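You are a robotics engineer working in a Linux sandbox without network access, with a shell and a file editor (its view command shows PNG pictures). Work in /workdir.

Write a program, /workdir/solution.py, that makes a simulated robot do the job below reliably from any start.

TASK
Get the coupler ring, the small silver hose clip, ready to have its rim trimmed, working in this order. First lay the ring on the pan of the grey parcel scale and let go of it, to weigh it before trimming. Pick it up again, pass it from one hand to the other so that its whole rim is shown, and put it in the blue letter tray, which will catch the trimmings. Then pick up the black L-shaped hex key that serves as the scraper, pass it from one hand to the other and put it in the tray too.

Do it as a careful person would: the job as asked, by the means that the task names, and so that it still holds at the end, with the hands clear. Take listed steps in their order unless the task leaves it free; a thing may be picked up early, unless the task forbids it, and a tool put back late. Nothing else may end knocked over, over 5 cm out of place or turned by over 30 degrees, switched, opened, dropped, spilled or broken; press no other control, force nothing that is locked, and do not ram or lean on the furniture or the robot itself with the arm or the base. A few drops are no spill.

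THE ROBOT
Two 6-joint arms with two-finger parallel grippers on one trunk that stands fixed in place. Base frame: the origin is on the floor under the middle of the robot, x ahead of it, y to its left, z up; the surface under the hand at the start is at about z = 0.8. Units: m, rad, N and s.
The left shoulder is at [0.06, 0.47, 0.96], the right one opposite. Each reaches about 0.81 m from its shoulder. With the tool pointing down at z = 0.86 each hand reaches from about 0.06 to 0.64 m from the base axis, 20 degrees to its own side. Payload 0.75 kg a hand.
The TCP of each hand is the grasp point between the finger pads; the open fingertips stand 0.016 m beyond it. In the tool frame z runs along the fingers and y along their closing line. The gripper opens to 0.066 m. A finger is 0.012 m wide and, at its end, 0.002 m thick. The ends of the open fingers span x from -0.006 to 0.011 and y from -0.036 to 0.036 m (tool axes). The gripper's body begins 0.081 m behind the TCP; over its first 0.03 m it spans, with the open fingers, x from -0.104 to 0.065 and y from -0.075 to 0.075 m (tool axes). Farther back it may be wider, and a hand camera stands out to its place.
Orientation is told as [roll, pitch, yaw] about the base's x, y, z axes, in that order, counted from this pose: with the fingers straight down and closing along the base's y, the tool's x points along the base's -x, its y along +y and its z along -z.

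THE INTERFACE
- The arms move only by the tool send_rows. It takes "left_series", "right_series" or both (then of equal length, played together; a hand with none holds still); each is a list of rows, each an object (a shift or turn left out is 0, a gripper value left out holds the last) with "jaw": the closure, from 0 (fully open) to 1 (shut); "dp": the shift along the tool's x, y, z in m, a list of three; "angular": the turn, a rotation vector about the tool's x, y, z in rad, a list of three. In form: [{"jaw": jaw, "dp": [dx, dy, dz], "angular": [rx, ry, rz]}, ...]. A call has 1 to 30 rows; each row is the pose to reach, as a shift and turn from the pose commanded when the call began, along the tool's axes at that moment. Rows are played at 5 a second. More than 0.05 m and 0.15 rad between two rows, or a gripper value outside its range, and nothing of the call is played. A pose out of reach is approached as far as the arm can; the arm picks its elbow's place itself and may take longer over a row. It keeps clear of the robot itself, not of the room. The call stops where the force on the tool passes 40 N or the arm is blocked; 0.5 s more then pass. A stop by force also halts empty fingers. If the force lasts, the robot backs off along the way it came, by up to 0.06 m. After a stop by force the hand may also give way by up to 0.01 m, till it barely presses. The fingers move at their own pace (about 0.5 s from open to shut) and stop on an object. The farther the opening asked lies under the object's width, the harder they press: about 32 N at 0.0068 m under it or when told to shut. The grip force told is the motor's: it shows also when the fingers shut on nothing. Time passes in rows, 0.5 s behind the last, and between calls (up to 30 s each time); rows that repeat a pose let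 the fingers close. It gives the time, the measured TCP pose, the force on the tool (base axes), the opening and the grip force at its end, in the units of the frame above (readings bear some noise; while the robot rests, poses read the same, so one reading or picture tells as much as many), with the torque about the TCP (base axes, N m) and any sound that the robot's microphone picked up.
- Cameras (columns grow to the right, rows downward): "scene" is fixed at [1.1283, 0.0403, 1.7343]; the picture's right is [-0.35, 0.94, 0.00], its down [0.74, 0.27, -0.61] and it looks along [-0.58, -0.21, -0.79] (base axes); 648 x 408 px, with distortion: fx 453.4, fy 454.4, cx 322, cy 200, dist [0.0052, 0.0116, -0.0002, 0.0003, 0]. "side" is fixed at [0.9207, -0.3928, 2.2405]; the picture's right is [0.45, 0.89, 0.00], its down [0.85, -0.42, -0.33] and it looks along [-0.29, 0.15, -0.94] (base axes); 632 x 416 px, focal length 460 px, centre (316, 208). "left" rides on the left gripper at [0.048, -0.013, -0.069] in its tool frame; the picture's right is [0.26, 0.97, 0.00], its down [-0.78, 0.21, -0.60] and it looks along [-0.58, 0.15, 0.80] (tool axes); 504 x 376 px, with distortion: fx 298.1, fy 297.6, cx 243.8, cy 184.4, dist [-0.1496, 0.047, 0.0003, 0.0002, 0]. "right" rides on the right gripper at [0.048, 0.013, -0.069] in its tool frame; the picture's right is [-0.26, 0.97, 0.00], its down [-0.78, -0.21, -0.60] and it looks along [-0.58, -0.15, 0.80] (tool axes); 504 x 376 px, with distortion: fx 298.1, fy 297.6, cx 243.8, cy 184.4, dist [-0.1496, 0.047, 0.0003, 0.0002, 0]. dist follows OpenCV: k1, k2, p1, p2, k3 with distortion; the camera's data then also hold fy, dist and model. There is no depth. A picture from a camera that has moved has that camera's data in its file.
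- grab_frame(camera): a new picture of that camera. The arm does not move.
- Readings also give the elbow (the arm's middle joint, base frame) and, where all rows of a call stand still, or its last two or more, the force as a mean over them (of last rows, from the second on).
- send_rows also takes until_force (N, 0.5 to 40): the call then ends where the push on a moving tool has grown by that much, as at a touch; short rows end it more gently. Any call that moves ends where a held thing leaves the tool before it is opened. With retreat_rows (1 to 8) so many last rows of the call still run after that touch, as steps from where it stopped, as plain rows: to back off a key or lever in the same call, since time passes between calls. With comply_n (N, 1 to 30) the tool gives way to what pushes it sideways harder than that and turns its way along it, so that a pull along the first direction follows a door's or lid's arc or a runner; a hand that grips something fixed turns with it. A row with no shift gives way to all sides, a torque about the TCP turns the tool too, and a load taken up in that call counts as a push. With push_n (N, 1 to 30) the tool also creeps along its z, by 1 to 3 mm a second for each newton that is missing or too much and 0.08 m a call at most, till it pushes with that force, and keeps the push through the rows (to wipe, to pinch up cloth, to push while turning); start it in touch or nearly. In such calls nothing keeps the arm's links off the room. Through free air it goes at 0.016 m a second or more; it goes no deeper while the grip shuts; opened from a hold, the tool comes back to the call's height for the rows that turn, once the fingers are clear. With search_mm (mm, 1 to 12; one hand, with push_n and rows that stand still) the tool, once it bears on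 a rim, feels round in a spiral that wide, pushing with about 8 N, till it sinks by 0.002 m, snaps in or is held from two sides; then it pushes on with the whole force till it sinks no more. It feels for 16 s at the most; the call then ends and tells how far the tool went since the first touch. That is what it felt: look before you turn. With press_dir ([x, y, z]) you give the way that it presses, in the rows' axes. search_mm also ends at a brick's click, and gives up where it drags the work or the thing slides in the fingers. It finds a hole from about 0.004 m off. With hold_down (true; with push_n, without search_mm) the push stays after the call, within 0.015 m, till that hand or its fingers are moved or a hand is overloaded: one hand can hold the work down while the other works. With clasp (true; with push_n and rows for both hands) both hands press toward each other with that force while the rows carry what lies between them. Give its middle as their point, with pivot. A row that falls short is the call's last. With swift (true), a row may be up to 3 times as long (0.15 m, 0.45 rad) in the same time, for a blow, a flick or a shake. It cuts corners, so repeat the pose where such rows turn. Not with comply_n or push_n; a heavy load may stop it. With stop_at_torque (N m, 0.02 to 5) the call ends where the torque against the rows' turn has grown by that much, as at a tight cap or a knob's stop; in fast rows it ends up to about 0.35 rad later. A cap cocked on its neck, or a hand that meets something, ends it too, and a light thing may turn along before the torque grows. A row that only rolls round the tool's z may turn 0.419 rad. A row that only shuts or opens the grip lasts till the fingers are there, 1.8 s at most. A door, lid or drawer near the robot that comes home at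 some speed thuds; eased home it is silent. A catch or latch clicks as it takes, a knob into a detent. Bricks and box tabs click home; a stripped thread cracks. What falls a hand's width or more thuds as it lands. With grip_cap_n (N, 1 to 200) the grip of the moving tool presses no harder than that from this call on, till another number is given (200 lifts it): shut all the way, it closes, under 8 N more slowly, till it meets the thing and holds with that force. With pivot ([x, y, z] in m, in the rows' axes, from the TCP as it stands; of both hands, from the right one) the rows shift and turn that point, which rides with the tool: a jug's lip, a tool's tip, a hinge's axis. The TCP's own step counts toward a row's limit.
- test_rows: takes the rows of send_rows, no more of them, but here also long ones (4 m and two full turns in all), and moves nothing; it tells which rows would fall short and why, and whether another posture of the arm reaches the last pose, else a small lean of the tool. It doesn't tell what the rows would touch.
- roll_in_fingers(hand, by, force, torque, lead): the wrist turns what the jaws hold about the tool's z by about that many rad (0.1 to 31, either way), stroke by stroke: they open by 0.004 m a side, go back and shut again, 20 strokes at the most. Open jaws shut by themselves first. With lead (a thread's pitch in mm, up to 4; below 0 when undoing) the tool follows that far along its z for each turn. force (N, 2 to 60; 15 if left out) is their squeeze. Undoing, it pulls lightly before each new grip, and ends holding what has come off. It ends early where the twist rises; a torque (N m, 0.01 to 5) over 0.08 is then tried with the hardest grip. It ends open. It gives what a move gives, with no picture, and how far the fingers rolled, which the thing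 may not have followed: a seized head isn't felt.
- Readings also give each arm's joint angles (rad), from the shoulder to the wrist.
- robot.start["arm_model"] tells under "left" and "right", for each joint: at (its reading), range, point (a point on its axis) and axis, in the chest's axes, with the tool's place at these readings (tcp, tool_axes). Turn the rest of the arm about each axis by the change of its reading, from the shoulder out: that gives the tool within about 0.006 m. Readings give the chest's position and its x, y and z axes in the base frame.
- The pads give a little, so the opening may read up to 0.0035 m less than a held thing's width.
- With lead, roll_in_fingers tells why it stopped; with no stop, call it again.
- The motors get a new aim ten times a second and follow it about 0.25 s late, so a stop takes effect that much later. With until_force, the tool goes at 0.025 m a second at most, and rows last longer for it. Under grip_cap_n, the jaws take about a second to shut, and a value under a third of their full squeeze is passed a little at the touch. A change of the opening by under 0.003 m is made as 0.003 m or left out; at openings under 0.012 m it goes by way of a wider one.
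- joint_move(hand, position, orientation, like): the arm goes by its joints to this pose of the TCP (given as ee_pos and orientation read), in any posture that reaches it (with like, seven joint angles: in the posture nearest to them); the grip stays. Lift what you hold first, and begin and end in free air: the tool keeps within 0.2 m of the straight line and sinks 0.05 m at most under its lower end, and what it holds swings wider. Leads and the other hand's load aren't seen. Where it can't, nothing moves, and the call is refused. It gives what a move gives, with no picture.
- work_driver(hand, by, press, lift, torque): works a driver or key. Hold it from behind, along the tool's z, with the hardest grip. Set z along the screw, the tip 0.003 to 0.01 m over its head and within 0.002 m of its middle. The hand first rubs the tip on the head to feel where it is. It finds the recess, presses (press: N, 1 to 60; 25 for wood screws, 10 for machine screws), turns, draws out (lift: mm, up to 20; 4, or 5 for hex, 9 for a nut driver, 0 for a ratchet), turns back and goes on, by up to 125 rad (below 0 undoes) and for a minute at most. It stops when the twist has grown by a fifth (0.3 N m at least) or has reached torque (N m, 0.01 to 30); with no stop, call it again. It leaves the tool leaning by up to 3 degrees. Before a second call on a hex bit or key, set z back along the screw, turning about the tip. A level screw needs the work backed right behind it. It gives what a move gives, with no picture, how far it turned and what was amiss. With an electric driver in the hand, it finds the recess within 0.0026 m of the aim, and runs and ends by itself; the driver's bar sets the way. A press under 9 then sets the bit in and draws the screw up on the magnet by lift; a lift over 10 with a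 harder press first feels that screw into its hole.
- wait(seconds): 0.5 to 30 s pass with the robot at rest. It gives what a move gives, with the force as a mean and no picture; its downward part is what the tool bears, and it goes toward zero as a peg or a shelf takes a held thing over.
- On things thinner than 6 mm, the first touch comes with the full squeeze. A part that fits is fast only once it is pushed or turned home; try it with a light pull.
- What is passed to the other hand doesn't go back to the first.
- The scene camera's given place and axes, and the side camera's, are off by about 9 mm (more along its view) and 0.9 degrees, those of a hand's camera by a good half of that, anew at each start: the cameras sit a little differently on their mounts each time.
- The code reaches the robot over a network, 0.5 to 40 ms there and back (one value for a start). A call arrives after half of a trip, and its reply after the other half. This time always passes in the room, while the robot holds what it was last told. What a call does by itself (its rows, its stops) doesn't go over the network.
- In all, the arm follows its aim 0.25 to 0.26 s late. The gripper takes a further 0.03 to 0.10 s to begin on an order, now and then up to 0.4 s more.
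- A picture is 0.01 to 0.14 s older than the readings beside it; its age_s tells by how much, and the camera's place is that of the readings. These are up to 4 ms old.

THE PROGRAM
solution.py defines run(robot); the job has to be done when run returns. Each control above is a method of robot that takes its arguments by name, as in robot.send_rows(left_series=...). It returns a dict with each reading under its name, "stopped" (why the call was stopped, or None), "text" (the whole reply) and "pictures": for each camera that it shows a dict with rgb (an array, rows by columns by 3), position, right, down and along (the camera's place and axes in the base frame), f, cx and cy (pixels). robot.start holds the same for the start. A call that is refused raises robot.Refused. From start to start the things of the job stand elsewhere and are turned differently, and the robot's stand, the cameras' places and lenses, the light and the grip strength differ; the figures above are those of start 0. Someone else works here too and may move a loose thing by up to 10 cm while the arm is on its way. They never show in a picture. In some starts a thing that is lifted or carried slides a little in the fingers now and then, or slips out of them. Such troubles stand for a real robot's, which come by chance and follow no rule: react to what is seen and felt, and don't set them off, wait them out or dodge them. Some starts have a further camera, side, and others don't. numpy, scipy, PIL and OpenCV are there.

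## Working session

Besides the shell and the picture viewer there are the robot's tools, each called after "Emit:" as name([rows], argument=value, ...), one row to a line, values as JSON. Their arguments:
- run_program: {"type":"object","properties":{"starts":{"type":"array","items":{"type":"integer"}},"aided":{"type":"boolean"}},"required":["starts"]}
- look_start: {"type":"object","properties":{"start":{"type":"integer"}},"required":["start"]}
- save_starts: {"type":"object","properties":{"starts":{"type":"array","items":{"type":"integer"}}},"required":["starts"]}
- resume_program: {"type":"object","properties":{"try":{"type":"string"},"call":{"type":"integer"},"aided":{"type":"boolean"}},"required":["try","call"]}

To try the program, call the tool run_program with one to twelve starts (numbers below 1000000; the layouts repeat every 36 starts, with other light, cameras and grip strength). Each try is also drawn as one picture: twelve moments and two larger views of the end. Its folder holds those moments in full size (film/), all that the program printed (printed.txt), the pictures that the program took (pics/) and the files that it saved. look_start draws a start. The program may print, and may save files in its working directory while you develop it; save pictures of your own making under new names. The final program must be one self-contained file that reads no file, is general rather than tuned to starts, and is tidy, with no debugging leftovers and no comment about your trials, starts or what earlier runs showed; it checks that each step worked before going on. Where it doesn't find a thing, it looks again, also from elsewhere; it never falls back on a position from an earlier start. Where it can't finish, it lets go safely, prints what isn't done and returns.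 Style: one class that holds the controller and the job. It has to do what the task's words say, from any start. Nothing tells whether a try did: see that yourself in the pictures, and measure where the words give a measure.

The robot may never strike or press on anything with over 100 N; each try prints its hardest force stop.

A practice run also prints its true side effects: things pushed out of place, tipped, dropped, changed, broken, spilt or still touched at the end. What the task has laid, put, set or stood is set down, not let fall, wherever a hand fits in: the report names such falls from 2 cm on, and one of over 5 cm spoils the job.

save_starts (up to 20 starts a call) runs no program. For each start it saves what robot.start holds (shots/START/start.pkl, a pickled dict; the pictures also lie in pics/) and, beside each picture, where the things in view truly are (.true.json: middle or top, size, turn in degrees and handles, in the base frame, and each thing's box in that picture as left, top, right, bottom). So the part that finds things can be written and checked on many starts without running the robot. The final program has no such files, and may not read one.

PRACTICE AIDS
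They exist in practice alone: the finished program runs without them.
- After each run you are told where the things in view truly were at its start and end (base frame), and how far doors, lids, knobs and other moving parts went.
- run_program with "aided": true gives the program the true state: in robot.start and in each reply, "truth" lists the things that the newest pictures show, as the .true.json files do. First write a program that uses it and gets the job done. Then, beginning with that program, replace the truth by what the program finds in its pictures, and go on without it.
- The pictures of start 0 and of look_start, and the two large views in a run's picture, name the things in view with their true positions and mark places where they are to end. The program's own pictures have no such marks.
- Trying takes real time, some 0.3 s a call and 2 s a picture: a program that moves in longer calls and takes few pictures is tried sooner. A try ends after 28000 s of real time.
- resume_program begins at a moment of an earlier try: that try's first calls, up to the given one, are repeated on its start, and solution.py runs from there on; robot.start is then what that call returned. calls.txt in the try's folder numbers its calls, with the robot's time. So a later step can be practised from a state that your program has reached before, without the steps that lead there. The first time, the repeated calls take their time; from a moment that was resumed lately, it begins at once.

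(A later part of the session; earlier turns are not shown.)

```bash
cd /workdir; ls; wc -l src/*.py; ls runs | tail -30
```

```text
build.sh
dev
pics
reach.py
runs
shots
solution.py
src
start0
summ.py
v
  157 src/a_geometry.py
  100 src/a_kinematics.py
  288 src/b_vision.py
  183 src/c_finders.py
   97 src/d_grips.py
  836 src/e_job.py
 1661 total
032_start1029
032_start1032
032_start1035
032_start1038
032_start1041
033_start1008
034_start504
034_start507
034_start510
034_start513
034_start516
034_start519
034_start522
034_start525
034_start528
034_start531
034_start534
034_start540
035_start576
035_start578
035_start580
035_start586
035_start587
035_start588
035_start589
035_start594
035_start597
035_start601
035_start606
035_start612
```

```bash
cd /workdir; cat src/e_job.py | sed -n 1,420p
```

```text
# ---------------------------------------------------------------- the controller and the job

class RingAndKeyJob:
    """Drives the two arms through the job. A step that goes wrong raises RuntimeError and is tried again."""

    def __init__(self, robot):
        self.robot = robot
        self.ring, self.key, self.scale, self.tray = describe_things()
        self.tool, self.opening, self.upward_force = {}, {}, {}
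        self.read(robot.start)
        self.aim = dict(self.tool)
        self.lag = {hand: JOINT_LAG.copy() for hand in HANDS}
        self.held, self.in_hand, self.mount = (dict.fromkeys(HANDS) for _ in range(3))
        self.camera_on_tool = {hand: np.linalg.inv(self.tool[hand]) @ make_view(robot.start["pictures"][hand]).pose
                               for hand in HANDS}
        self.scene_error = np.zeros(3)

    # ---- the job

    def run(self):
        steps = [("getting ready", self.get_ready),
                 ("weighing the ring", self.weigh_ring),
                 ("passing the ring and putting it in the tray", lambda: self.deliver(self.ring)),
                 ("passing the key and putting it in the tray", lambda: self.deliver(self.key)),
                 ("checking the tray", self.check_tray)]
        while steps and self.attempt(*steps[0]):
            print("Done:", steps.pop(0)[0])
        self.attempt("clearing the hands", self.clear_hands)
        if steps:
            print("Not done:", "; ".join(name for name, _ in steps))

    def attempt(self, name, step):
        for number in range(ATTEMPTS):
            try:
                if number:
                    self.recover(afresh=number % 3 == 0)
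                step()
                return True
            except (RuntimeError, ValueError, cv2.error, self.robot.Refused) as trouble:
                print(f"Trouble in {name}: {trouble}")
            if max(self.ring.searches, self.key.searches) >= SEARCHES:
                break
        return False

    def get_ready(self):
        for hand in HANDS:
            self.take_aim(hand)
            self.calibrate(hand)
        scene = self.look("scene")
        self.find_boxes(scene)
        for thing in (self.ring, self.key):
            thing.pose = self.scene_guesses(scene, thing)[0]

    def weigh_ring(self):
        ring = self.ring
        hand = self.holder(ring)
        giver = OTHER[min(HANDS, key=lambda h: self.plan_place(h, ring, self.tray).cost)]
        if hand is None:
            self.find(ring)
            # The hand that is to pass the ring on weighs it too, unless it would have to take it at a steep tilt.
            grips = {h: self.plan_grip(h, ring) for h in HANDS}
            hand = min(HANDS, key=lambda h: self.plan_place(h, ring, self.scale).cost
                       + min(2 * grips[h].cost, TOO_COSTLY) + (h != giver or grips[h].tilt > 0.6) * 0.4 * TOO_COSTLY)
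            self.survey(hand, self.scale)
            self.fetch(hand, ring, tilt=min(self.plan_place(hand, ring, self.scale).tilt, 0.6))
        self.put(hand, ring, self.scale, giver)
        self.read(self.robot.wait(seconds=3))

    def deliver(self, thing):
        if self.holder(thing) is None:
            self.find(thing)
            if thing.receiver and self.plan_grip(thing.receiver, thing).cost < TOO_COSTLY:
                self.survey(thing.receiver, self.tray)
                self.pick_up(thing.receiver, thing)
            elif thing.receiver and self.lies_in(thing, self.tray):
                return
            else:
                receiver = min(HANDS, key=lambda h: 2 * self.plan_place(h, thing, self.tray).cost
                               + min(self.plan_grip(OTHER[h], thing, for_passing=True).cost, TOO_COSTLY))
                self.survey(receiver, self.tray)
                thing.receiver = None
                self.fetch(OTHER[receiver], thing, for_passing=True)
        if self.holder(thing) != thing.receiver:
            self.hand_over(self.holder(thing), thing)
        self.put(thing.receiver, thing, self.tray)

    def check_tray(self):
        for thing in (self.ring, self.key):
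            if self.holder(thing) is None:
                self.find(thing)
            if self.holder(thing) or not self.lies_in(thing, self.tray):
                self.deliver(thing)

    def recover(self, afresh):
        """After trouble the hands draw back; to begin afresh, they lay down what they hold and look about."""
        for hand in HANDS:
            if self.held[hand] is None:
                self.set_opening(hand, min(self.opening[hand] + 0.016, FULL_OPENING))
                self.withdraw(hand)
        for hand in HANDS:
            if self.held[hand]:
                self.withdraw(hand)
        if afresh:
            self.clear_hands()
            self.find_boxes(self.look("scene"))

    def clear_hands(self):
        for hand in HANDS:
            if self.held[hand]:
                self.set_aside(hand, self.held[hand], hand)
            self.park(hand)

    # ---- picking up, passing and setting down

    def fetch(self, hand, thing, tilt=0.0, for_passing=False):
        """Gets the thing into the hand; where it lies awkwardly for that, it is first laid better."""
        if self.plan_grip(hand, thing, for_passing).cost > TOO_COSTLY:
            mover = min(HANDS, key=lambda h: self.plan_grip(h, thing).cost + (h != hand) * TOO_COSTLY / 2)
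            self.pick_up(mover, thing)
            self.set_aside(mover, thing, hand)
            self.find(thing)
        self.pick_up(hand, thing, tilt, for_passing)

    def pick_up(self, hand, thing, tilt=0.0, for_passing=False):
        self.make_room(hand)
        thing.sought_by.append(hand)
        plan = self.plan_grip(hand, thing, for_passing, tilt)
        standoffs = [0.1, 0.04, 0.014]
        for _ in range(8):
            if plan.cost > 3.5 * TOO_COSTLY:
                raise RuntimeError(f"the {hand} hand can't get at the {thing.name}")
            if not standoffs:
                break
            standoff = standoffs[0]
            self.set_opening(hand, FULL_OPENING if standoff > 0.02 else thing.opening)
            back = UP + 0.25 * plan.pose[:3, 0] - 0.6 * plan.pose[:3, 2] * [1, 1, 0]
            self.move(hand, shifted(plan.pose, standoff * back), 0.005 + 0.05 * standoff)
            self.look_closer(hand, thing, standoff)
            before, plan = plan, self.plan_grip(hand, thing, for_passing, tilt, plan.pose if standoff < 0.1 else None)
            if angle_between(before.pose, plan.pose) > 0.25 and standoff < 0.1:
                standoffs = [0.04, 0.014]
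            elif distance(before.pose, plan.pose) < 0.004 + 0.4 * standoff:
                standoffs.pop(0)
        else:
            raise RuntimeError(f"the {hand} hand doesn't settle over the {thing.name}")
        thing.missed.append(np.linalg.inv(thing.pose) @ plan.pose)
        self.touch_down(hand, plan.pose, 0.012, -0.001)
        if self.tool[hand][2, 3] > plan.pose[2, 3] + thing.height + 0.006:
            raise RuntimeError(f"the {hand} hand met something above the {thing.name}")
        self.grasp(hand, thing, np.linalg.inv(plan.pose) @ thing.pose)
        if plan.pose[0, 3] < CARRY_X - 0.02:
            # Things are carried over the table and not along its edge.
            self.move(hand, shifted(plan.pose, 0.045 * UP), 0.015)
            over_table = pose_of([CARRY_X, plan.pose[1, 3], CARRY_Z], plan.pose[:3, :3])
            self.move(hand, pulled_in(hand, over_table, EASY_STRETCH), 0.02)
        self.withdraw(hand)
        self.look_at_hold(hand)

    def tip_over(self, ring):
        """Pushes a ring that stands on its edge over with the fingertips, the way that has most room."""
        middle, axis = self.lying(ring, ring.pose)[:3, 3], unit(ring.pose[:3, 2] * [1, 1, 0])
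        options = []
        for hand, way in product(HANDS, (axis, -axis)):
            turns = grid(span(np.pi, np.pi / 8), span(0.45, 0.15))
            rotations = np.array([tool_rotation(yaw_of(way) + turned, tilt) for turned, tilt in turns])
            starts = pose_of(middle - 0.045 * way + 0.018 * UP - rotations @ [PAD_MIDDLE, 0, TIP_Z], rotations)
            costs = 4 * np.sin(turns[:, 0]) ** 2 + (turns[:, 1] / 0.3) ** 2 + strain(hand, shifted(starts, 0.07 * way))
            plan = self.best_plan(hand, ring, starts, costs, middle[2] - ring.height / 2, 0.016)
            room = min(beside for beside, top in self.obstacles(middle + 0.03 * way, ring) if top > middle[2] - 0.003)
            options.append((plan.cost + min(excess(0.05 - room, 0.01), 20), hand, way, plan.pose))
        cost, hand, way, start = min(options, key=lambda option: option[0])
        if cost < 3 * TOO_COSTLY:
            self.make_room(hand)
            self.set_opening(hand, 0.016)
            for goal in (shifted(start, 0.07 * UP), start, shifted(start, 0.07 * way)):
                self.move(hand, goal, 0.006)
            self.withdraw(hand)
            ring.pose, ring.laid = self.lying(ring, shifted(ring.pose, 0.025 * way)), False

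    def hand_over(self, giver, thing):
        receiver = OTHER[giver]
        pitch = np.clip(self.plan_place(receiver, thing, self.tray).tilt, 0.2, 0.4)
        self.set_opening(receiver, FULL_OPENING)
        self.make_room(giver)
        for _ in range(3):
            offered, grip = self.plan_meeting(giver, thing, pitch)
            self.move(giver, offered, 0.015)
            if self.look_at_hold(giver) < 0.2:
                break
        else:
            raise RuntimeError(f"the {thing.name} keeps turning in the {giver} hand")
        thing.meetings.append(offered[:3, 3])
        seen = self.tool[giver] @ self.in_hand[giver]
        self.move(receiver, seen @ grip @ pose_of([0.02, 0, -0.13]), 0.03)
        swing, roll = (0.2, 0.0) if thing is self.ring else (0.0, KEY_ROLL)
        seen = self.watch(receiver, seen, grip @ pose_of([0.02, 0, -0.085]), 0.04, swing, 4 * roll)
        if thing is self.key:
            # How the key is pitched in the fingers shows only from aside.
            asides = [twist(x=angle) @ grip @ pose_of([0.02, 0, -0.075]) for angle in (-0.45, 0.45)]
            aside = min(asides, key=lambda stance: 100 * (seen @ stance)[0, 3] + strain(receiver, seen @ stance))
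            seen = self.watch(receiver, seen, aside, 0.018, 0.4, roll, (0.06, 0.15, 0.015))
        seen = self.watch(receiver, seen, grip @ pose_of([0, 0, -0.04]), 0.018, swing, roll)
        for _ in range(3):
            seen = self.watch(receiver, seen, grip, 0.008, swing, 0.0)
            if distance(seen @ grip, self.tool[receiver]) < 0.003:
                break
        self.grasp(receiver, thing, np.linalg.inv(self.tool[receiver]) @ seen)
        self.held[giver], thing.receiver = None, receiver
        self.set_opening(giver, FULL_OPENING)
        self.withdraw(giver)
        self.park(giver)

    def put(self, hand, thing, box, for_hand=None):
        """Sets the held thing down on the scale or in the tray and sees that it lies there."""
        self.make_room(hand)
        self.track(box)
        self.set_down(hand, thing, box, for_hand)
        laid = thing.pose
        self.find(thing)
        surveyed = box.surveys.get(hand, box.pose)
        thing.pose, box.pose = shifted(thing.pose, (surveyed - box.pose)[:3, 3]), surveyed
        miss = (to_base(laid, thing.middle) - middle_of(thing)) * [1, 1, 0]
        # A small miss tells how differently the hand reads places down there, not that the thing has moved.
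        stayed = np.linalg.norm(miss) < 0.04
        if not self.lies_in(thing, box):
            if stayed:
                box.surveys[hand] = shifted(surveyed, miss)
            raise RuntimeError(f"the {thing.name} hasn't come to lie in its place at the {box.name}")
        if stayed:
            thing.pose = shifted(thing.pose, miss)

    def set_aside(self, hand, thing, for_hand):
        self.make_room(hand)
        self.set_down(hand, thing, None, for_hand)

    def set_down(self, hand, thing, box, for_hand):
        for each in (self.scale, self.tray):
            each.pose = each.surveys.get(hand, each.pose)
        for _ in range(3):
            plan = self.plan_place(hand, thing, box, for_hand)
            if plan.cost > 3 * TOO_COSTLY:
                raise RuntimeError(f"the {hand} hand can't reach a place for the {thing.name}")
            self.move(hand, shifted(plan.pose, 0.09 * UP), 0.02)
            if self.look_at_hold(hand) < 0.15:
                break
        self.touch_down(hand, plan.pose, 0.025, 0.005)
        if self.tool[hand][2, 3] > plan.pose[2, 3] + 0.019:
            raise RuntimeError(f"the {hand} hand met something on its way down")
        self.held[hand], thing.laid = None, True
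        thing.pose = self.lying(thing, self.tool[hand] @ self.in_hand[hand])
        self.set_opening(hand, min(self.opening[hand] + 0.016, FULL_OPENING))
        self.withdraw(hand)

    def grasp(self, hand, thing, in_hand):
        for _ in range(3):
            if self.set_opening(hand, 0.0):
                break
        if not thing.widths[0] < self.opening[hand] < thing.widths[1]:
            raise RuntimeError(f"the {hand} hand shut to {self.opening[hand]:.4f} m, so not on the {thing.name}")
        self.held[hand], self.in_hand[hand] = thing, in_hand
        thing.laid, thing.roll, thing.missed, thing.sought_by = False, 0.0, [], []

    def holder(self, thing):
        return next((hand for hand in HANDS if self.held[hand] is thing), None)

    def check_hold(self, hand):
        thing = self.held[hand]
        if thing and self.opening[hand] < thing.widths[0] * 0.8:
            self.held[hand], thing.pose = None, self.lying(thing, self.tool[hand] @ self.in_hand[hand])
            self.read(self.robot.wait(seconds=2))
            raise RuntimeError(f"the {thing.name} slipped out of the {hand} hand")

    # ---- planning

    def surface_at(self, points):
        height = np.full(np.shape(points)[:-1], TABLE_Z)
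        for box in (self.scale, self.tray):
            height = np.where(beyond(box.pose, box.size[:2] / 2, points) < 0, TABLE_Z + box.floor, height)
        return height

    def lying(self, thing, pose):
        """The pose that the thing takes when it lies flat below this one."""
        pose = levelled(pose, to_base(pose, thing.middle))
        return shifted(pose, (self.surface_at(to_base(pose, thing.middle)) + thing.height / 2 - pose[2, 3]) * UP)

    def lies_in(self, thing, box):
        return beyond(box.pose @ box.middle, box.inner, middle_of(thing)) < -0.015

    def obstacles(self, points, apart_from):
        """For all that stands up from the table: how far the points are beside it, and its top."""
        yield points[..., 0] - PLATE_EDGE, PLATE_Z
        yield beyond(self.scale.pose, SCALE_SIZE[:2] / 2, points), TABLE_Z + SCALE_SIZE[2]
        button = to_base(self.scale.pose, TARE_BUTTON)
        yield level_distance(points, button) - 0.012, button[2] + 0.006
        yield np.abs(beyond(self.tray.pose, TRAY_SIZE[:2] / 2 - 0.003, points)) - 0.003, TABLE_Z + TRAY_SIZE[2]
        for thing in (self.ring, self.key):
            if thing is not apart_from and self.holder(thing) is None:
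                body = to_base(self.lying(thing, thing.pose), thing.body)
                yield cKDTree(body[:, :2]).query(points[..., :2])[0] - 0.003, body[:, 2].max()

    def best_plan(self, hand, thing, poses, costs, floors, opening, load=np.zeros((0, 3))):
        """The cheapest tool pose over surfaces at these heights, with the arm's strain and all that is in the way."""
        costs = costs + strain(hand, poses)
        kept = np.argsort(costs)[:6000]
        poses, costs, floors = poses[kept], costs[kept], np.broadcast_to(floors, costs.shape)[kept]
        points, laid = to_base(poses, np.vstack([BODY_POINTS, finger_points(opening)])), to_base(poses, load)
        laid[..., 2] = floors[:, None]
        points = np.concatenate([points, laid], axis=1)
        gap = points[:, :len(BODY_POINTS), 2].min(1) - floors + 0.004
        for beside, top in self.obstacles(points, thing):
            gap = np.where(top > floors + 0.003, np.minimum(gap, np.maximum(beside, points[..., 2] - top).min(1)), gap)
        costs = costs + excess(0.025 - gap, 0.008) + excess(0.006 - gap, 0.0015)
        pose = poses[costs.argmin()]
        return SimpleNamespace(pose=pose, cost=costs.min(), tilt=np.arcsin(-pose[2, 0]))

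    def plan_grip(self, hand, thing, for_passing=False, tilt=0.0, like=None):
        """The best grip on a lying thing; like is a tool pose to keep near.

        Grips that have missed the thing cost more, and so does a hand that has come for it in vain.
        """
        lying = self.lying(thing, thing.pose)
        poses, costs = ring_grips(lying) if thing is self.ring else key_grips(lying, for_passing)
        costs = costs + excess(tilt + np.arcsin(poses[:, 2, 0]), 0.1) * (tilt > 0)
        costs += 0.4 * TOO_COSTLY * min(thing.sought_by.count(hand), 3)
        for missed in (lying @ grip for grip in thing.missed):
            same_way = np.abs(poses[:, :3, 1] @ missed[:3, 1]) > 0.9
            costs += 0.4 * TOO_COSTLY * same_way * (level_distance(poses[:, :3, 3], missed[:3, 3]) < 0.015)
        if like is not None:
            costs += np.minimum(15 * angle_between(poses, like), 5) + 50 * level_distance(poses[:, :3, 3], like[:3, 3])
        plan = self.best_plan(hand, thing, poses, costs, lying[2, 3] - thing.height / 2, thing.opening)
        plan.pose = shifted(plan.pose, to_base(thing.pose, thing.pivot) - to_base(lying, thing.pivot))
        return plan

    def plan_place(self, hand, thing, box, for_hand=None):
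        """The best tool pose for setting a thing down on a box or, with no box, anywhere; for_hand takes it next.

        For a thing that the hand doesn't hold yet, it takes a grip at whatever tilt suits the place.
        """
        holds, spots = self.held[hand] is thing, self.spots_for(hand, box)
        heading = yaw_of(spots.mean(0) - SHOULDER[hand])
        steepest = 0.95 if box is self.scale else 0.65
        reserved = self.key_place() if holds and thing is self.ring and box is self.tray else None
        options = []
        for turned, tilt in product(span(2.4, 0.2), np.arange(-0.35, steepest, 0.07)):
            rotation = tool_rotation(heading + turned, tilt)
            in_hand = self.in_hand[hand] if holds else self.likely_hold(thing, tilt)
            load = to_base(in_hand, thing.body)
            slant = np.arccos(min(abs((rotation @ in_hand[:3, 2])[2]), 1.0))
            if holds and slant > 0.6 and abs(tilt) > 0.04:
                continue
            lowest = (np.vstack([load, finger_points(0.004)[:4]]) @ rotation.T)[:, 2].min()
            tools = pose_of(spots - rotation @ [PAD_MIDDLE, 0, TIP_Z] * [1, 1, 0] - lowest * UP, rotation)
            body = to_base(tools, load)
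            cost = (tilt / 0.35) ** 2 + 0.1 * turned ** 2 + min((slant / 0.2) ** 2, 10)
            if box:
                outside = beyond(box.pose @ box.middle, box.inner, body).max(1)
                cost = cost + excess(outside + 0.04, 0.018) + excess(outside + 0.002, 0.002)
            else:
                cost = cost + self.aside_cost(hand, for_hand, body, to_base(tools @ in_hand, [thing.pivot])[:, 0])
            if for_hand == OTHER[hand]:
                cost = cost + np.minimum(excess(level_distance(spots, SHOULDER[for_hand]) - 0.7, 0.02), 6)
            if reserved is not None:
                cost = cost + np.minimum(excess(0.03 - reserved.query(body[..., :2])[0].min(1), 0.008), 15)
            options.append((tools, cost, spots[:, 2]))
        poses, costs, floors = map(np.concatenate, zip(*options))
        load = to_base(self.in_hand[hand], thing.body) if holds else np.zeros((0, 3))
        return self.best_plan(hand, thing, poses, costs, floors, thing.widths[1] + 0.008, load)

    def spots_for(self, hand, box):
        """The spots on a box or, with no box, on the table that a hand has a chance of reaching."""
        if box:
            step = 0.008 if box is self.scale else 0.012
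            spots = to_base(box.pose @ box.middle, grid(span(box.inner[0], step), span(box.inner[1], step), [0.0]))
        else:
            spots = grid(np.arange(0.25, 0.55, 0.025), span(0.4, 0.025), [0.0])
        reach = level_distance(spots, SHOULDER[hand])
        spots = spots[reach < max(reach.min() + 0.1, 0.63)]
        spots[:, 2] = self.surface_at(spots)
        return spots

    def aside_cost(self, hand, for_hand, bodies, pivots):
        """The cost of laying a thing aside at these places: well off the boxes' edges and in for_hand's reach."""
        by_scale, by_tray = (beyond(box.pose, box.size[:2] / 2, bodies) for box in (self.scale, self.tray))
        margin = np.minimum(np.maximum(by_scale.min(1), -by_scale.max(1)), by_tray.min(1))
        reach, way = level_distance(pivots, SHOULDER[for_hand]), level_distance(pivots, self.tool[hand][:3, 3])
        return (excess(0.05 - margin, 0.008) + 100 * (margin < 0.01) + 4 * (by_scale.max(1) < 0) + 5 * way
                + excess(reach - 0.56, 0.02) + excess(0.26 - bodies[..., 0].min(1), 0.01))

    def key_place(self):
        """The part of the tray that the key and the fingers that bring it will take up."""
        plan = min((self.plan_place(hand, self.key, self.tray) for hand in HANDS), key=lambda plan: plan.cost)
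        body = to_base(self.likely_hold(self.key, plan.tilt), self.key.body)
        return cKDTree(to_base(plan.pose, np.vstack([body, finger_points(self.key.opening)[:8]]))[:, :2])

    def likely_hold(self, thing, tilt):
        """Where a thing will lie in a hand that takes it square, pitched by this tilt."""
        return np.linalg.inv(pitched_grip(thing, taking_grips(thing)[0], tilt))

    def plan_meeting(self, giver, thing, pitch):
        """The giver's pose for the hand-over, and the grip that the receiver is to take."""
        receiver, options = OTHER[giver], []
        for taking in taking_grips(thing):
            in_giver = self.in_hand[giver] @ taking
            crossing = np.degrees(np.arccos(min(abs(in_giver[1, 1]), 1.0)))
            if in_giver[2, 2] > 0:
                continue
            cost, grip = 0.0, pitched_grip(thing, taking, pitch)
            if thing is self.ring:
                cost = (np.interp(housing_angle(np.eye(4), taking[:3, 1]), [0, 15, 45, 58], [3, 6, 6, 0])
                        + excess(75 - crossing, 12) + excess(58 - crossing, 3))
            for yaw in span(0.5, 0.25):
                square = turn(z=SIDE[giver] * np.pi / 2 + yaw) @ turn(y=np.pi / 2) @ turn(z=np.pi)
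                pose = pose_of(MEETING_POINT, square) @ np.linalg.inv(taking)
                offered = pose @ np.linalg.inv(self.in_hand[giver])
                roll = joints_for(giver, offered)[5] - joints_for(giver, self.tool[giver])[5]
                strains = strain(giver, offered) + strain(receiver, pose @ grip)
                cramped = excess(0.3 - to_base(offered, BODY_POINTS)[:, 0].min(), 0.05)
                options.append((cost + strains + cramped + 4 * yaw ** 2 + 0.1 * abs(roll), offered, grip))
        _, offered, grip = min(options, key=lambda option: option[0])
```

```bash
cd /workdir; cat src/e_job.py | sed -n 420,840p
```

```text
        _, offered, grip = min(options, key=lambda option: option[0])
        return shifted(offered, self.meeting_shift(giver, thing, offered, grip)), grip

    def meeting_shift(self, giver, thing, offered, grip):
        """A shift that takes a meeting clear of the tray and of earlier tries, and the key from before the dark pan."""
        receiver, pose = OTHER[giver], offered @ self.in_hand[giver]
        shifts = grid(np.arange(0, 0.13, 0.03), span(0.12, 0.03), [0.0, 0.02, 0.04])
        stances = [pose @ grip @ pose_of([0, 0, -back]) for back in (0.0, 0.04, 0.085)]
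        costs = (shifts ** 2).sum(1) / 0.1 ** 2 + 3 * near(offered[:3, 3] + shifts, thing.meetings)
        for hand, tool in [(giver, offered)] + [(receiver, stance) for stance in stances]:
            points = to_base(shifted(tool, shifts), BODY_POINTS)
            gaps = [np.maximum(beside, points[..., 2] - top).min(1) for beside, top in self.obstacles(points, thing)]
            costs += strain(hand, shifted(tool, shifts)) + excess(0.06 - np.min(gaps, 0), 0.015)
        for stance in stances:
            eye = (stance @ self.camera_on_tool[receiver])[:3, 3]
            rays = to_base(pose, thing.body) - eye
            eyes = eye + shifts[:, None]
            behind = eyes + rays * (TABLE_Z - eyes[..., 2:]) / np.minimum(rays[:, 2:], -0.02)
            costs += 4 * (thing is self.key) * (beyond(self.scale.pose, SCALE_SIZE[:2] / 2, behind) < 0.03).mean(1)
        return shifts[costs.argmin()]

    # ---- looking

    def look(self, camera):
        picture = self.robot.grab_frame(camera=camera)["pictures"][camera]
        if camera not in HANDS:
            return make_view(picture)
        self.tool[camera] = make_view(picture).pose @ np.linalg.inv(self.camera_on_tool[camera])
        view = make_view(picture, self.mount[camera])
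        mask_fingers(view, self.tool[camera], self.opening[camera])
        return view

    def calibrate(self, hand):
        """Finds how the hand's camera sits on its mount from where it shows the fingers."""
        self.set_opening(hand, FULL_OPENING)
        for _ in range(3):
            picture = self.robot.grab_frame(camera=hand)["pictures"][hand]
            tool = make_view(picture).pose @ np.linalg.inv(self.camera_on_tool[hand])
            fit = camera_mount(picture, tool, self.opening[hand])
            if fit.support > 0.8:
                self.mount[hand] = fit.mount
                return
            self.drive(hand, shifted(self.tool[hand], [0.03, SIDE[hand] * 0.04, 0.0]))
        raise RuntimeError(f"the {hand} camera doesn't show the fingers clearly")

    def find_boxes(self, scene):
        """Finds the scale and the tray with the scene camera, and sees each of them with a hand's camera too."""
        self.first_sight(self.scale, scene, [0.42, 0.0], (0.2, 0.5))
        fits = self.first_sight(self.tray, scene, [0.65, 0.0], (0.25, 0.45))
        nearest = min(HANDS, key=lambda hand: distance(self.tray.pose, pose_of(SHOULDER[hand])))
        self.settle_turn(nearest, self.tray, fits)
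        self.survey(nearest, self.tray)
        self.survey(OTHER[nearest], self.scale)

    def first_sight(self, box, scene, centre, half):
        """Finds the scale or the tray with the scene camera, and gives its best fit in each quarter turn."""
        for _ in range(2):
            rough = find_box(scene, box, pose_of([*centre, TABLE_Z]), half, np.pi).pose
            fits = [find_box(scene, box, rough @ twist(z=quarter), 0.1, 0.15) for quarter in full_turn(90)]
            best = max(fits, key=lambda fit: fit.clearness)
            if best.support > 0.45:
                box.in_scene = display_behind(scene, best.pose) if box is self.scale else best.pose
                box.pose, box.surveys = on_table(box.in_scene), {}
                return fits
            for hand in HANDS:
                self.park(hand)
            scene = self.look("scene")
        raise RuntimeError(f"the {box.name} isn't to be seen")

    def settle_turn(self, hand, box, fits):
        """Of the scene camera's fits, takes the one that a hand's camera bears out too, as a part may be hidden."""
        view = self.look_over(hand, box, 0.0)
        best = max(fits, key=lambda fit: fit.clearness + find_box(view, box, fit.pose, 0.085, 0.12, 0.04).clearness)
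        box.in_scene, box.pose = best.pose, on_table(best.pose)

    def track(self, box):
        """Follows the scale or the tray with the scene camera, in case it has been moved."""
        scene, spread = self.look("scene"), [0.002] * 3 + [0.01] * 3
        stayed = fit_outline(scene, box.outline, box.in_scene, spread, (3, 2), box.edges, box.image(scene))
        if stayed.support < 0.6:
            fit = find_box(scene, box, box.in_scene, 0.14, 0.6)
            if fit.support > max(stayed.support + 0.15, 0.55):
                box.pose, box.in_scene = on_table(shifted(fit.pose, (box.pose - box.in_scene)[:3, 3])), fit.pose
                box.surveys.clear()

    def measure(self, view, box, point):
        """Places the scale or the tray by a hand camera's view, and tells whether that shows it clearly.

        The hand isn't turned quite as it reads, so the box keeps its known turn and is put right about a point.
        """
        fit = find_box(view, box, box.pose, 0.085, 0.12, 0.04)
        clear = fit.clearness > 0.42 and fit.shown > 0.3
        if clear:
            place = point - box.pose[:3, :3] @ to_local(fit.pose, point)
            box.pose = pose_of([*place[:2], TABLE_Z], box.pose[:3, :3])
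        return clear

    def measure_around(self, view, thing):
        """Each hand reads places a little differently, so a box by the thing is placed from the view that shows it."""
        for box in (self.scale, self.tray):
            if beyond(box.pose, box.size[:2] / 2, to_base(thing.pose, thing.body)).min() < 0.06:
                self.measure(view, box, middle_of(thing))

    def look_over(self, hand, box, turned):
        """A hand's view of the whole of a box, from the side of that hand's shoulder or turned from it."""
        self.make_room(hand)
        self.set_opening(hand, FULL_OPENING)
        heading = yaw_of(box.pose[:3, 3] - SHOULDER[hand]) + turned
        outlook = box.pose[:3, 3] + turn(z=heading) @ [-0.55 * box.size[0], 0, 0.22]
        self.move(hand, pose_of(outlook, tool_rotation(heading)), 0.02)
        return self.look(hand)

    def survey(self, hand, box):
        """Measures the place of the scale or the tray from three sides, with the hand that is to work there."""
        if hand in box.surveys:
            return
        places = []
        for turned in (0.0, 0.6, -0.6):
            view = self.look_over(hand, box, turned)
            if self.measure(view, box, self.tool[hand][:3, 3]):
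                places.append(box.pose[:3, 3])
            else:
                self.track(box)
        if not places:
            raise RuntimeError(f"the {hand} hand's camera doesn't find the {box.name}")
        box.pose = box.surveys[hand] = pose_of(np.median(places, 0), box.pose[:3, :3])
        self.scene_error = (box.pose - on_table(box.in_scene))[:3, 3]

    def scene_guesses(self, scene, thing):
        """Where the scene camera makes out the thing, the likeliest place first."""
        plane = pose_of([0.5, 0.0, TABLE_Z + thing.height / 2])
        poses = [shifted(pose, self.scene_error) for pose, _ in thing.finders[0](scene, plane, (0.38, 0.62), 12)]
        return [pose for pose in poses if within_reach(to_base(pose, thing.middle))] or poses

    def search_spots(self, thing):
        """Where to look for a thing, and from where: at its last place, where the scene camera sees it, all over."""
        last = middle_of(thing)
        yield from product([last], SLANTS)
        for hand in HANDS:
            self.park(hand)
        for box in (self.scale, self.tray):
            self.track(box)
        slant = SLANTS[thing.searches % len(SLANTS)]
        for pose in self.scene_guesses(self.look("scene"), thing)[:3]:
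            yield to_base(pose, thing.middle), slant
        spots = grid([0.25, 0.4, 0.55, 0.7], span(0.4, 0.2), [TABLE_Z])
        order = (level_distance(spots, last) + 2 * level_distance(spots, MEETING_POINT)).argsort()
        yield from product(spots[order], [slant])

    def find(self, thing):
        """Finds a thing with a hand's camera and sees that it lies flat."""
        self.measure_around(self.search(thing), thing)
        for _ in range(2):
            if abs(thing.pose[2, 2]) < 0.7:
                self.tip_over(thing)
                self.measure_around(self.search(thing), thing)

    def search(self, thing):
        """Looks till a view shows the thing, and gives that view.

        A faint sight is looked at once more, and is taken only if the whole search shows nothing better.
        """
        visited, doubtful = [], []
        for spot, slant in self.search_spots(thing):
            for _ in range(2):
                visited.append(spot)
                fit = self.sight(self.look_down(spot, slant), thing, spot)
                if fit.quality > thing.sure:
                    thing.pose, thing.searches = fit.pose, 0
                    return fit.view
                if fit.quality > thing.faint and near(fit.place, [spot]):
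                    doubtful.append(fit)
                if fit.quality < thing.faint or near(fit.place, visited) or not within_reach(fit.place):
                    break
                spot = fit.place
        thing.searches += 1
        if not doubtful:
            raise RuntimeError(f"the {thing.name} isn't to be seen")
        fit = max(doubtful, key=lambda fit: fit.quality * 0.6 ** near(fit.place, thing.doubted))
        thing.pose, thing.laid = fit.pose, False
        thing.doubted.append(fit.place)
        return fit.view

    def look_down(self, spot, slant):
        """A view of a spot by the hand whose camera best gets to the slant asked for."""
        spot, options = np.r_[spot[:2], self.surface_at(spot)], []
        in_tray = beyond(self.tray.pose, TRAY_INNER_HALF, spot) < 0
        for hand, (height, cost) in product(HANDS, ((0.24, 0), (0.31, 2))):
            heading, camera = yaw_of(spot - SHOULDER[hand]), self.camera_on_tool[hand][:3, 3]
            angles = grid(heading + span(2.4, 0.3), span(0.75, 0.15))
            rotations = np.array([tool_rotation(*heading_and_tilt) for heading_and_tilt in angles])
            eyes = spot - rotations @ [-0.37 * height, 0, height]
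            poses = pose_of(eyes - rotations @ camera, rotations)
            costs = (cost + strain(hand, poses) + excess(level_distance(unit(eyes - spot), slant), 0.25)
                     + in_tray * excess(beyond(self.tray.pose, TRAY_INNER_HALF, eyes), 0.02)
                     + excess(0.16 - to_base(poses, BODY_POINTS)[..., 0].min(1), 0.02)
                     + angle_between(poses, self.tool[hand]) + 5 * distance(self.tool[hand], pose_of(spot)))
            options.append((costs.min(), hand, poses[costs.argmin()]))
        _, hand, pose = min(options, key=lambda option: option[0])
        self.make_room(hand)
        self.withdraw(hand)
        self.set_opening(hand, FULL_OPENING)
        self.move(hand, pose, 0.03)
        return self.look(hand)

    def sight(self, view, thing, spot):
        """The best fit of a thing that lies about a spot; where it was last laid, a fit counts double."""
        by_scale = beyond(self.scale.pose, SCALE_SIZE[:2] / 2, spot) < 0.03
        floors = [TABLE_Z, TABLE_Z + self.scale.floor] if by_scale else [TABLE_Z]
        planes, fits = [pose_of([*spot[:2], floor + thing.height / 2]) for floor in floors], []
        for finder in thing.finders:
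            flat = finder is thing.finders[0]
            spread = [0.01, 0.01, 0.008] + [0.03 if flat else 0.12] * 2 + [0.1]
            for pose, score in (found for plane in planes for found in finder(view, plane, (0.2, 0.2), 4)):
                fit = fit_outline(view, thing.outline, pose, spread, (4, 2, 2), thing.edges)
                fit.view, fit.place = view, to_base(fit.pose, thing.middle)
                fit.quality = all_round(view, fit) if thing is self.ring else score * fit.support * fit.shown
                fit.quality *= 1 + flat * thing.laid * near(fit.place, [middle_of(thing)])
                fit.quality *= fit.place[0] > PLATE_EDGE - 0.015
                fits.append(fit)
            fit = max(fits, key=lambda fit: fit.quality)
            if fit.quality > thing.sure:
                break
        if thing is self.ring:
            fit.pose = housing_turn(view, fit.pose)
        return fit

    def look_closer(self, hand, thing, standoff):
        """Measures a lying thing anew from a hand that hovers over it."""
        view = self.look(hand)
        lying = self.lying(thing, thing.pose)
        expected = shifted(lying, to_base(thing.pose, thing.pivot) - to_base(lying, thing.pivot))
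        if thing is self.key or standoff > 0.05:
            expected[2, 3] = lying[2, 3]
        guesses = [expected @ turned_about_middle(thing, y=pitch) for pitch in thing.pitches]
        fit = refit(view, thing, guesses, 0.006 + 0.38 * standoff, (0.04, 0.04, 0.1))
        if fit.support < thing.borne_out - 0.07 * (standoff < 0.05) or fit.shown < 0.25:
            raise RuntimeError(f"the {thing.name} is no longer where it was")
        thing.pose = housing_turn(view, fit.pose, 0.02) if thing is self.ring else fit.pose
        if standoff > 0.05:
            self.measure_around(view, thing)

    def swung(self, hand, pose, most):
        """Poses of a held thing that may have swung about the line between the pads, the given one first."""
        pads = np.linalg.inv(self.in_hand[hand]) @ pose_of([PAD_MIDDLE, 0, TIP_Z - 0.005])
        return [pose @ pads @ twist(y=angle) @ np.linalg.inv(pads) for angle in nearest_first(most, 0.2)]

    def look_at_hold(self, hand):
        """Measures how the ring lies in the hand, and tells how far it has turned there.

        The key, black before black fingers, can only be measured by the other hand.
        """
        if self.held[hand] is not self.ring:
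            return 0.0
        ring, before, view = self.ring, self.in_hand[hand], self.look(hand)
        fit = refit(view, ring, self.swung(hand, self.tool[hand] @ before, 1.4), 0.009, (0.06, 0.06, 0.06))
        if fit.support > ring.borne_out + 0.09 and fit.shown > 0.25:
            self.in_hand[hand] = np.linalg.inv(self.tool[hand]) @ fit.pose
        return angle_between(before, self.in_hand[hand])

    def watch(self, receiver, seen, stance, slack, swing, roll, tilts=None):
        """Moves the receiver to a stance, given in the frame of the offered thing, and measures the thing from there.

        The thing may have swung about the pads and rolled about its x axis; the roll is kept apart from its pose.
        """
        giver = OTHER[receiver]
        thing = self.held[giver]
        if np.abs(joints_for(receiver, seen @ stance) - joints_for(receiver, self.tool[receiver])).max() > 2:
            raise RuntimeError(f"the {receiver} arm would have to swing round to get at the {thing.name}")
        self.move(receiver, seen @ stance, 0.3 * slack)
        view = self.look(receiver)
        image = thin_lines(view, to_base(seen, thing.middle)) if thing is self.key else None
        options = list(product(thing.roll + nearest_first(roll, KEY_ROLL), self.swung(giver, seen, swing)))
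        guesses = [pose @ twist(x=angle) for angle, pose in options]
        fit = refit(view, thing, guesses, slack, tilts or thing.tilts, image)
        if fit.support < thing.borne_out:
            raise RuntimeError(f"the {receiver} hand doesn't see the {thing.name} in the other hand")
        thing.roll = options[fit.choice][0]
        return fit.pose @ twist(x=-thing.roll)

    # ---- moving

    def read(self, reply):
        for hand in HANDS:
            rotation = Rotation.from_euler("xyz", reply[f"{hand}_orientation"]).as_matrix() @ FINGERS_DOWN
            self.tool[hand] = pose_of(reply[f"{hand}_ee_pos"], rotation)
            self.opening[hand] = reply[f"{hand}_gripper_width"]
            self.upward_force[hand] = reply[f"{hand}_wrist_force"][2]

    def take_aim(self, hand):
        """Sets the commanded pose to the measured one, so that rows start from a known pose."""
        aim = self.tool[hand]
        angles = Rotation.from_matrix(aim[:3, :3] @ FINGERS_DOWN).as_euler("xyz")
        self.aim[hand] = aim
        self.read(self.robot.joint_move(hand=hand, position=aim[:3, 3].tolist(), orientation=angles.tolist()))

    def play(self, hand, aims, **row_extras):
        """Sends tool aims as rows, and tells whether all were played in full."""
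        for first in range(0, len(aims), 20):
            steps = np.linalg.inv(self.aim[hand]) @ np.array(aims[first:first + 20])
            rows = [dict(dp=step[:3, 3].tolist(), angular=rotation_vector(step[:3, :3]).tolist(), **row_extras)
                    for step in steps]
            reply = self.robot.send_rows(**{f"{hand}_series": rows})
            self.read(reply)
            self.aim[hand] = self.aim[hand] @ steps[-1]
            cut_short = reply["stopped"] or "out of reach" in reply["text"]
            if cut_short:
                self.take_aim(hand)
            for holder in HANDS:
                self.check_hold(holder)
            if cut_short:
                return False
        return True

    def set_opening(self, hand, opening):
        if opening and abs(opening - self.opening[hand]) < 0.002:
            return True
        return self.play(hand, [self.aim[hand]], jaw=float(1 - opening / FULL_OPENING))

    def drive(self, hand, goal):
        """One move to the goal, with each joint's aim leading it by the lag that it showed last."""
        path, lag = self.clear_path(hand, goal), self.lag[hand]
        rising, moving = path[-1] > path[-12], np.ptp(path, axis=0) > 0.002
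        lead = np.where(np.gradient(path, axis=0) > 0, lag[0], lag[1])
        lead[-6:] = np.where(rising, lag[0], lag[1])
        aims = rows_along(self.aim[hand], [pose_for(hand, joints) for joints in
                                           np.minimum(path + np.where(moving, lead, lag.mean(0)), JOINT_TOPS)])
        played = self.play(hand, aims + aims[-1:])
        if played and stretch_of(hand, self.tool[hand]) < 0.595:
            joints = joints_for(hand, self.tool[hand])
            went = joints - path[0]
            one_way = np.ptp(path, axis=0) < np.abs(path[-1] - path[0]) + 0.001
            rose = np.where(one_way & (np.abs(went) > 0.002), went > 0, rising)
            telling = moving & (one_way | (np.abs(path[-1] - path[-12]) > 0.005))
            lag += 0.7 * (joints_for(hand, self.aim[hand]) - joints - lag) * (telling & [rose, ~rose])
            lag[:] = np.clip(lag, JOINT_LAG - LAG_SPREAD, JOINT_LAG + LAG_SPREAD)
        return played

    def move(self, hand, goal, tolerance):
        """Goes to the goal, or as near as the arm reaches, over all that is in the way."""
        goal, tries = pulled_in(hand, goal), 4
        while tries > 0:
            tool = self.tool[hand]
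            if distance(tool, goal) < tolerance and angle_between(tool, goal) < 0.015 + 5 * tolerance:
                return
            stopped = not self.drive(hand, goal) and distance(self.tool[hand], goal) > tolerance + 0.01
            # In an arm that is nearly straight, the joints' friction alone reads as a great force.
            if stopped and stretch_of(hand, self.tool[hand]) < 0.57:
                raise RuntimeError(f"the {hand} arm was stopped on its way")
            tries -= 0.4 if stopped and distance(tool, self.tool[hand]) > 0.006 else 1

    def clear_path(self, hand, goal):
        """The joint path to a goal, arched where the hand would pass close over something."""
        path = joint_path(hand, self.tool[hand], goal)
        if distance(self.tool[hand], goal) < 0.08 and angle_between(self.tool[hand], goal) < 0.35:
            return path
        poses = np.array([pose_for(hand, joints) for joints in path])
        load = [to_base(self.in_hand[hand], self.held[hand].body)] if self.held[hand] else []
        points = to_base(poses, np.vstack([BODY_POINTS, finger_points(self.opening[hand])] + load))
        short = TABLE_Z + 0.03 - points[..., 2].min(1)
        for beside, top in self.obstacles(points, None):
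            short = np.maximum(short, np.where(beside < 0.03, top + 0.025 - points[..., 2], -1).max(1))
        arch = np.sin(np.linspace(0, np.pi, len(path)))
        lift = np.clip((short / np.maximum(arch, 0.3))[6:-6].max(), 0, 0.08)
        arched = [pulled_in(hand, shifted(pose, lift * up * UP)) for pose, up in zip(poses, arch)]
        return joints_for(hand, np.array(arched)) if lift else path

    def touch_down(self, hand, goal, start, ease):
        """Lowers the hand from a height over the goal till it no longer follows its aim, and eases off."""
        self.drive(hand, pulled_in(hand, shifted(goal, start * UP)))
        joints = joints_for(hand, self.aim[hand])
        joints[1] = joints_for(hand, self.tool[hand])[1] + min(self.lag[hand][1, 1], 0.01)
        aim, pressed, free_force = pose_for(hand, joints), 0.0, np.inf
        while True:
            tool = self.tool[hand]
            if tool[2, 3] < goal[2, 3] - 0.025:
                raise RuntimeError(f"the {hand} hand found no surface")
            gain = 0.6 if pressed < 0.003 else 0.0
            aside = (pulled_in(hand, shifted(goal, (tool - goal)[2, 3] * UP)) - tool)[:3, 3]
            righting = turn(*gain * rotation_vector(goal[:3, :3] @ tool[:3, :3].T))
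            aim = pose_of(aim[:3, 3] + gain * aside - DOWN_STEP * UP, righting @ aim[:3, :3])
            aim = pulled_in(hand, aim, MAX_STRETCH + 0.002)
            if not self.play(hand, rows_along(self.aim[hand], [aim])):
                aim = self.aim[hand]
            sunk = tool[2, 3] - self.tool[hand][2, 3]
            if sunk > 0.6 * DOWN_STEP and sunk > pressed / 2:
                pressed, free_force = 0.0, self.upward_force[hand]
                continue
            pressed += DOWN_STEP - sunk
            enough = 0.009 if self.tool[hand][2, 3] < goal[2, 3] + 0.008 else 0.02
            firm = min(free_force + 7, 22) if pressed > 0.005 else 25
            if pressed > enough or (pressed > 0.003 and self.upward_force[hand] > firm):
                break
        self.play(hand, [shifted(self.aim[hand], (pressed + ease) * UP)])

    def withdraw(self, hand):
        """Draws the hand away from what it worked at: up from the table, or back from the other hand."""
        tool = self.tool[hand]
        if tool[2, 2] > -0.55:
            self.move(hand, tool @ pose_of([0, 0, -0.07]), 0.02)
        elif tool[2, 3] < LOW_Z:
            self.move(hand, pulled_in(hand, pose_of([*tool[:2, 3], CARRY_Z], tool[:3, :3]), EASY_STRETCH), 0.015)

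    def parking_pose(self, hand):
        return pose_of([0.25, SIDE[hand] * 0.44, 1.03], tool_rotation(-SIDE[hand] * 0.2))

    def park(self, hand):
        if self.tool[hand][2, 3] < LOW_Z:
            self.withdraw(hand)
        self.move(hand, self.parking_pose(hand), 0.04)

    def make_room(self, hand):
        self.park(OTHER[hand])


def run(robot):
    RingAndKeyJob(robot).run()
```

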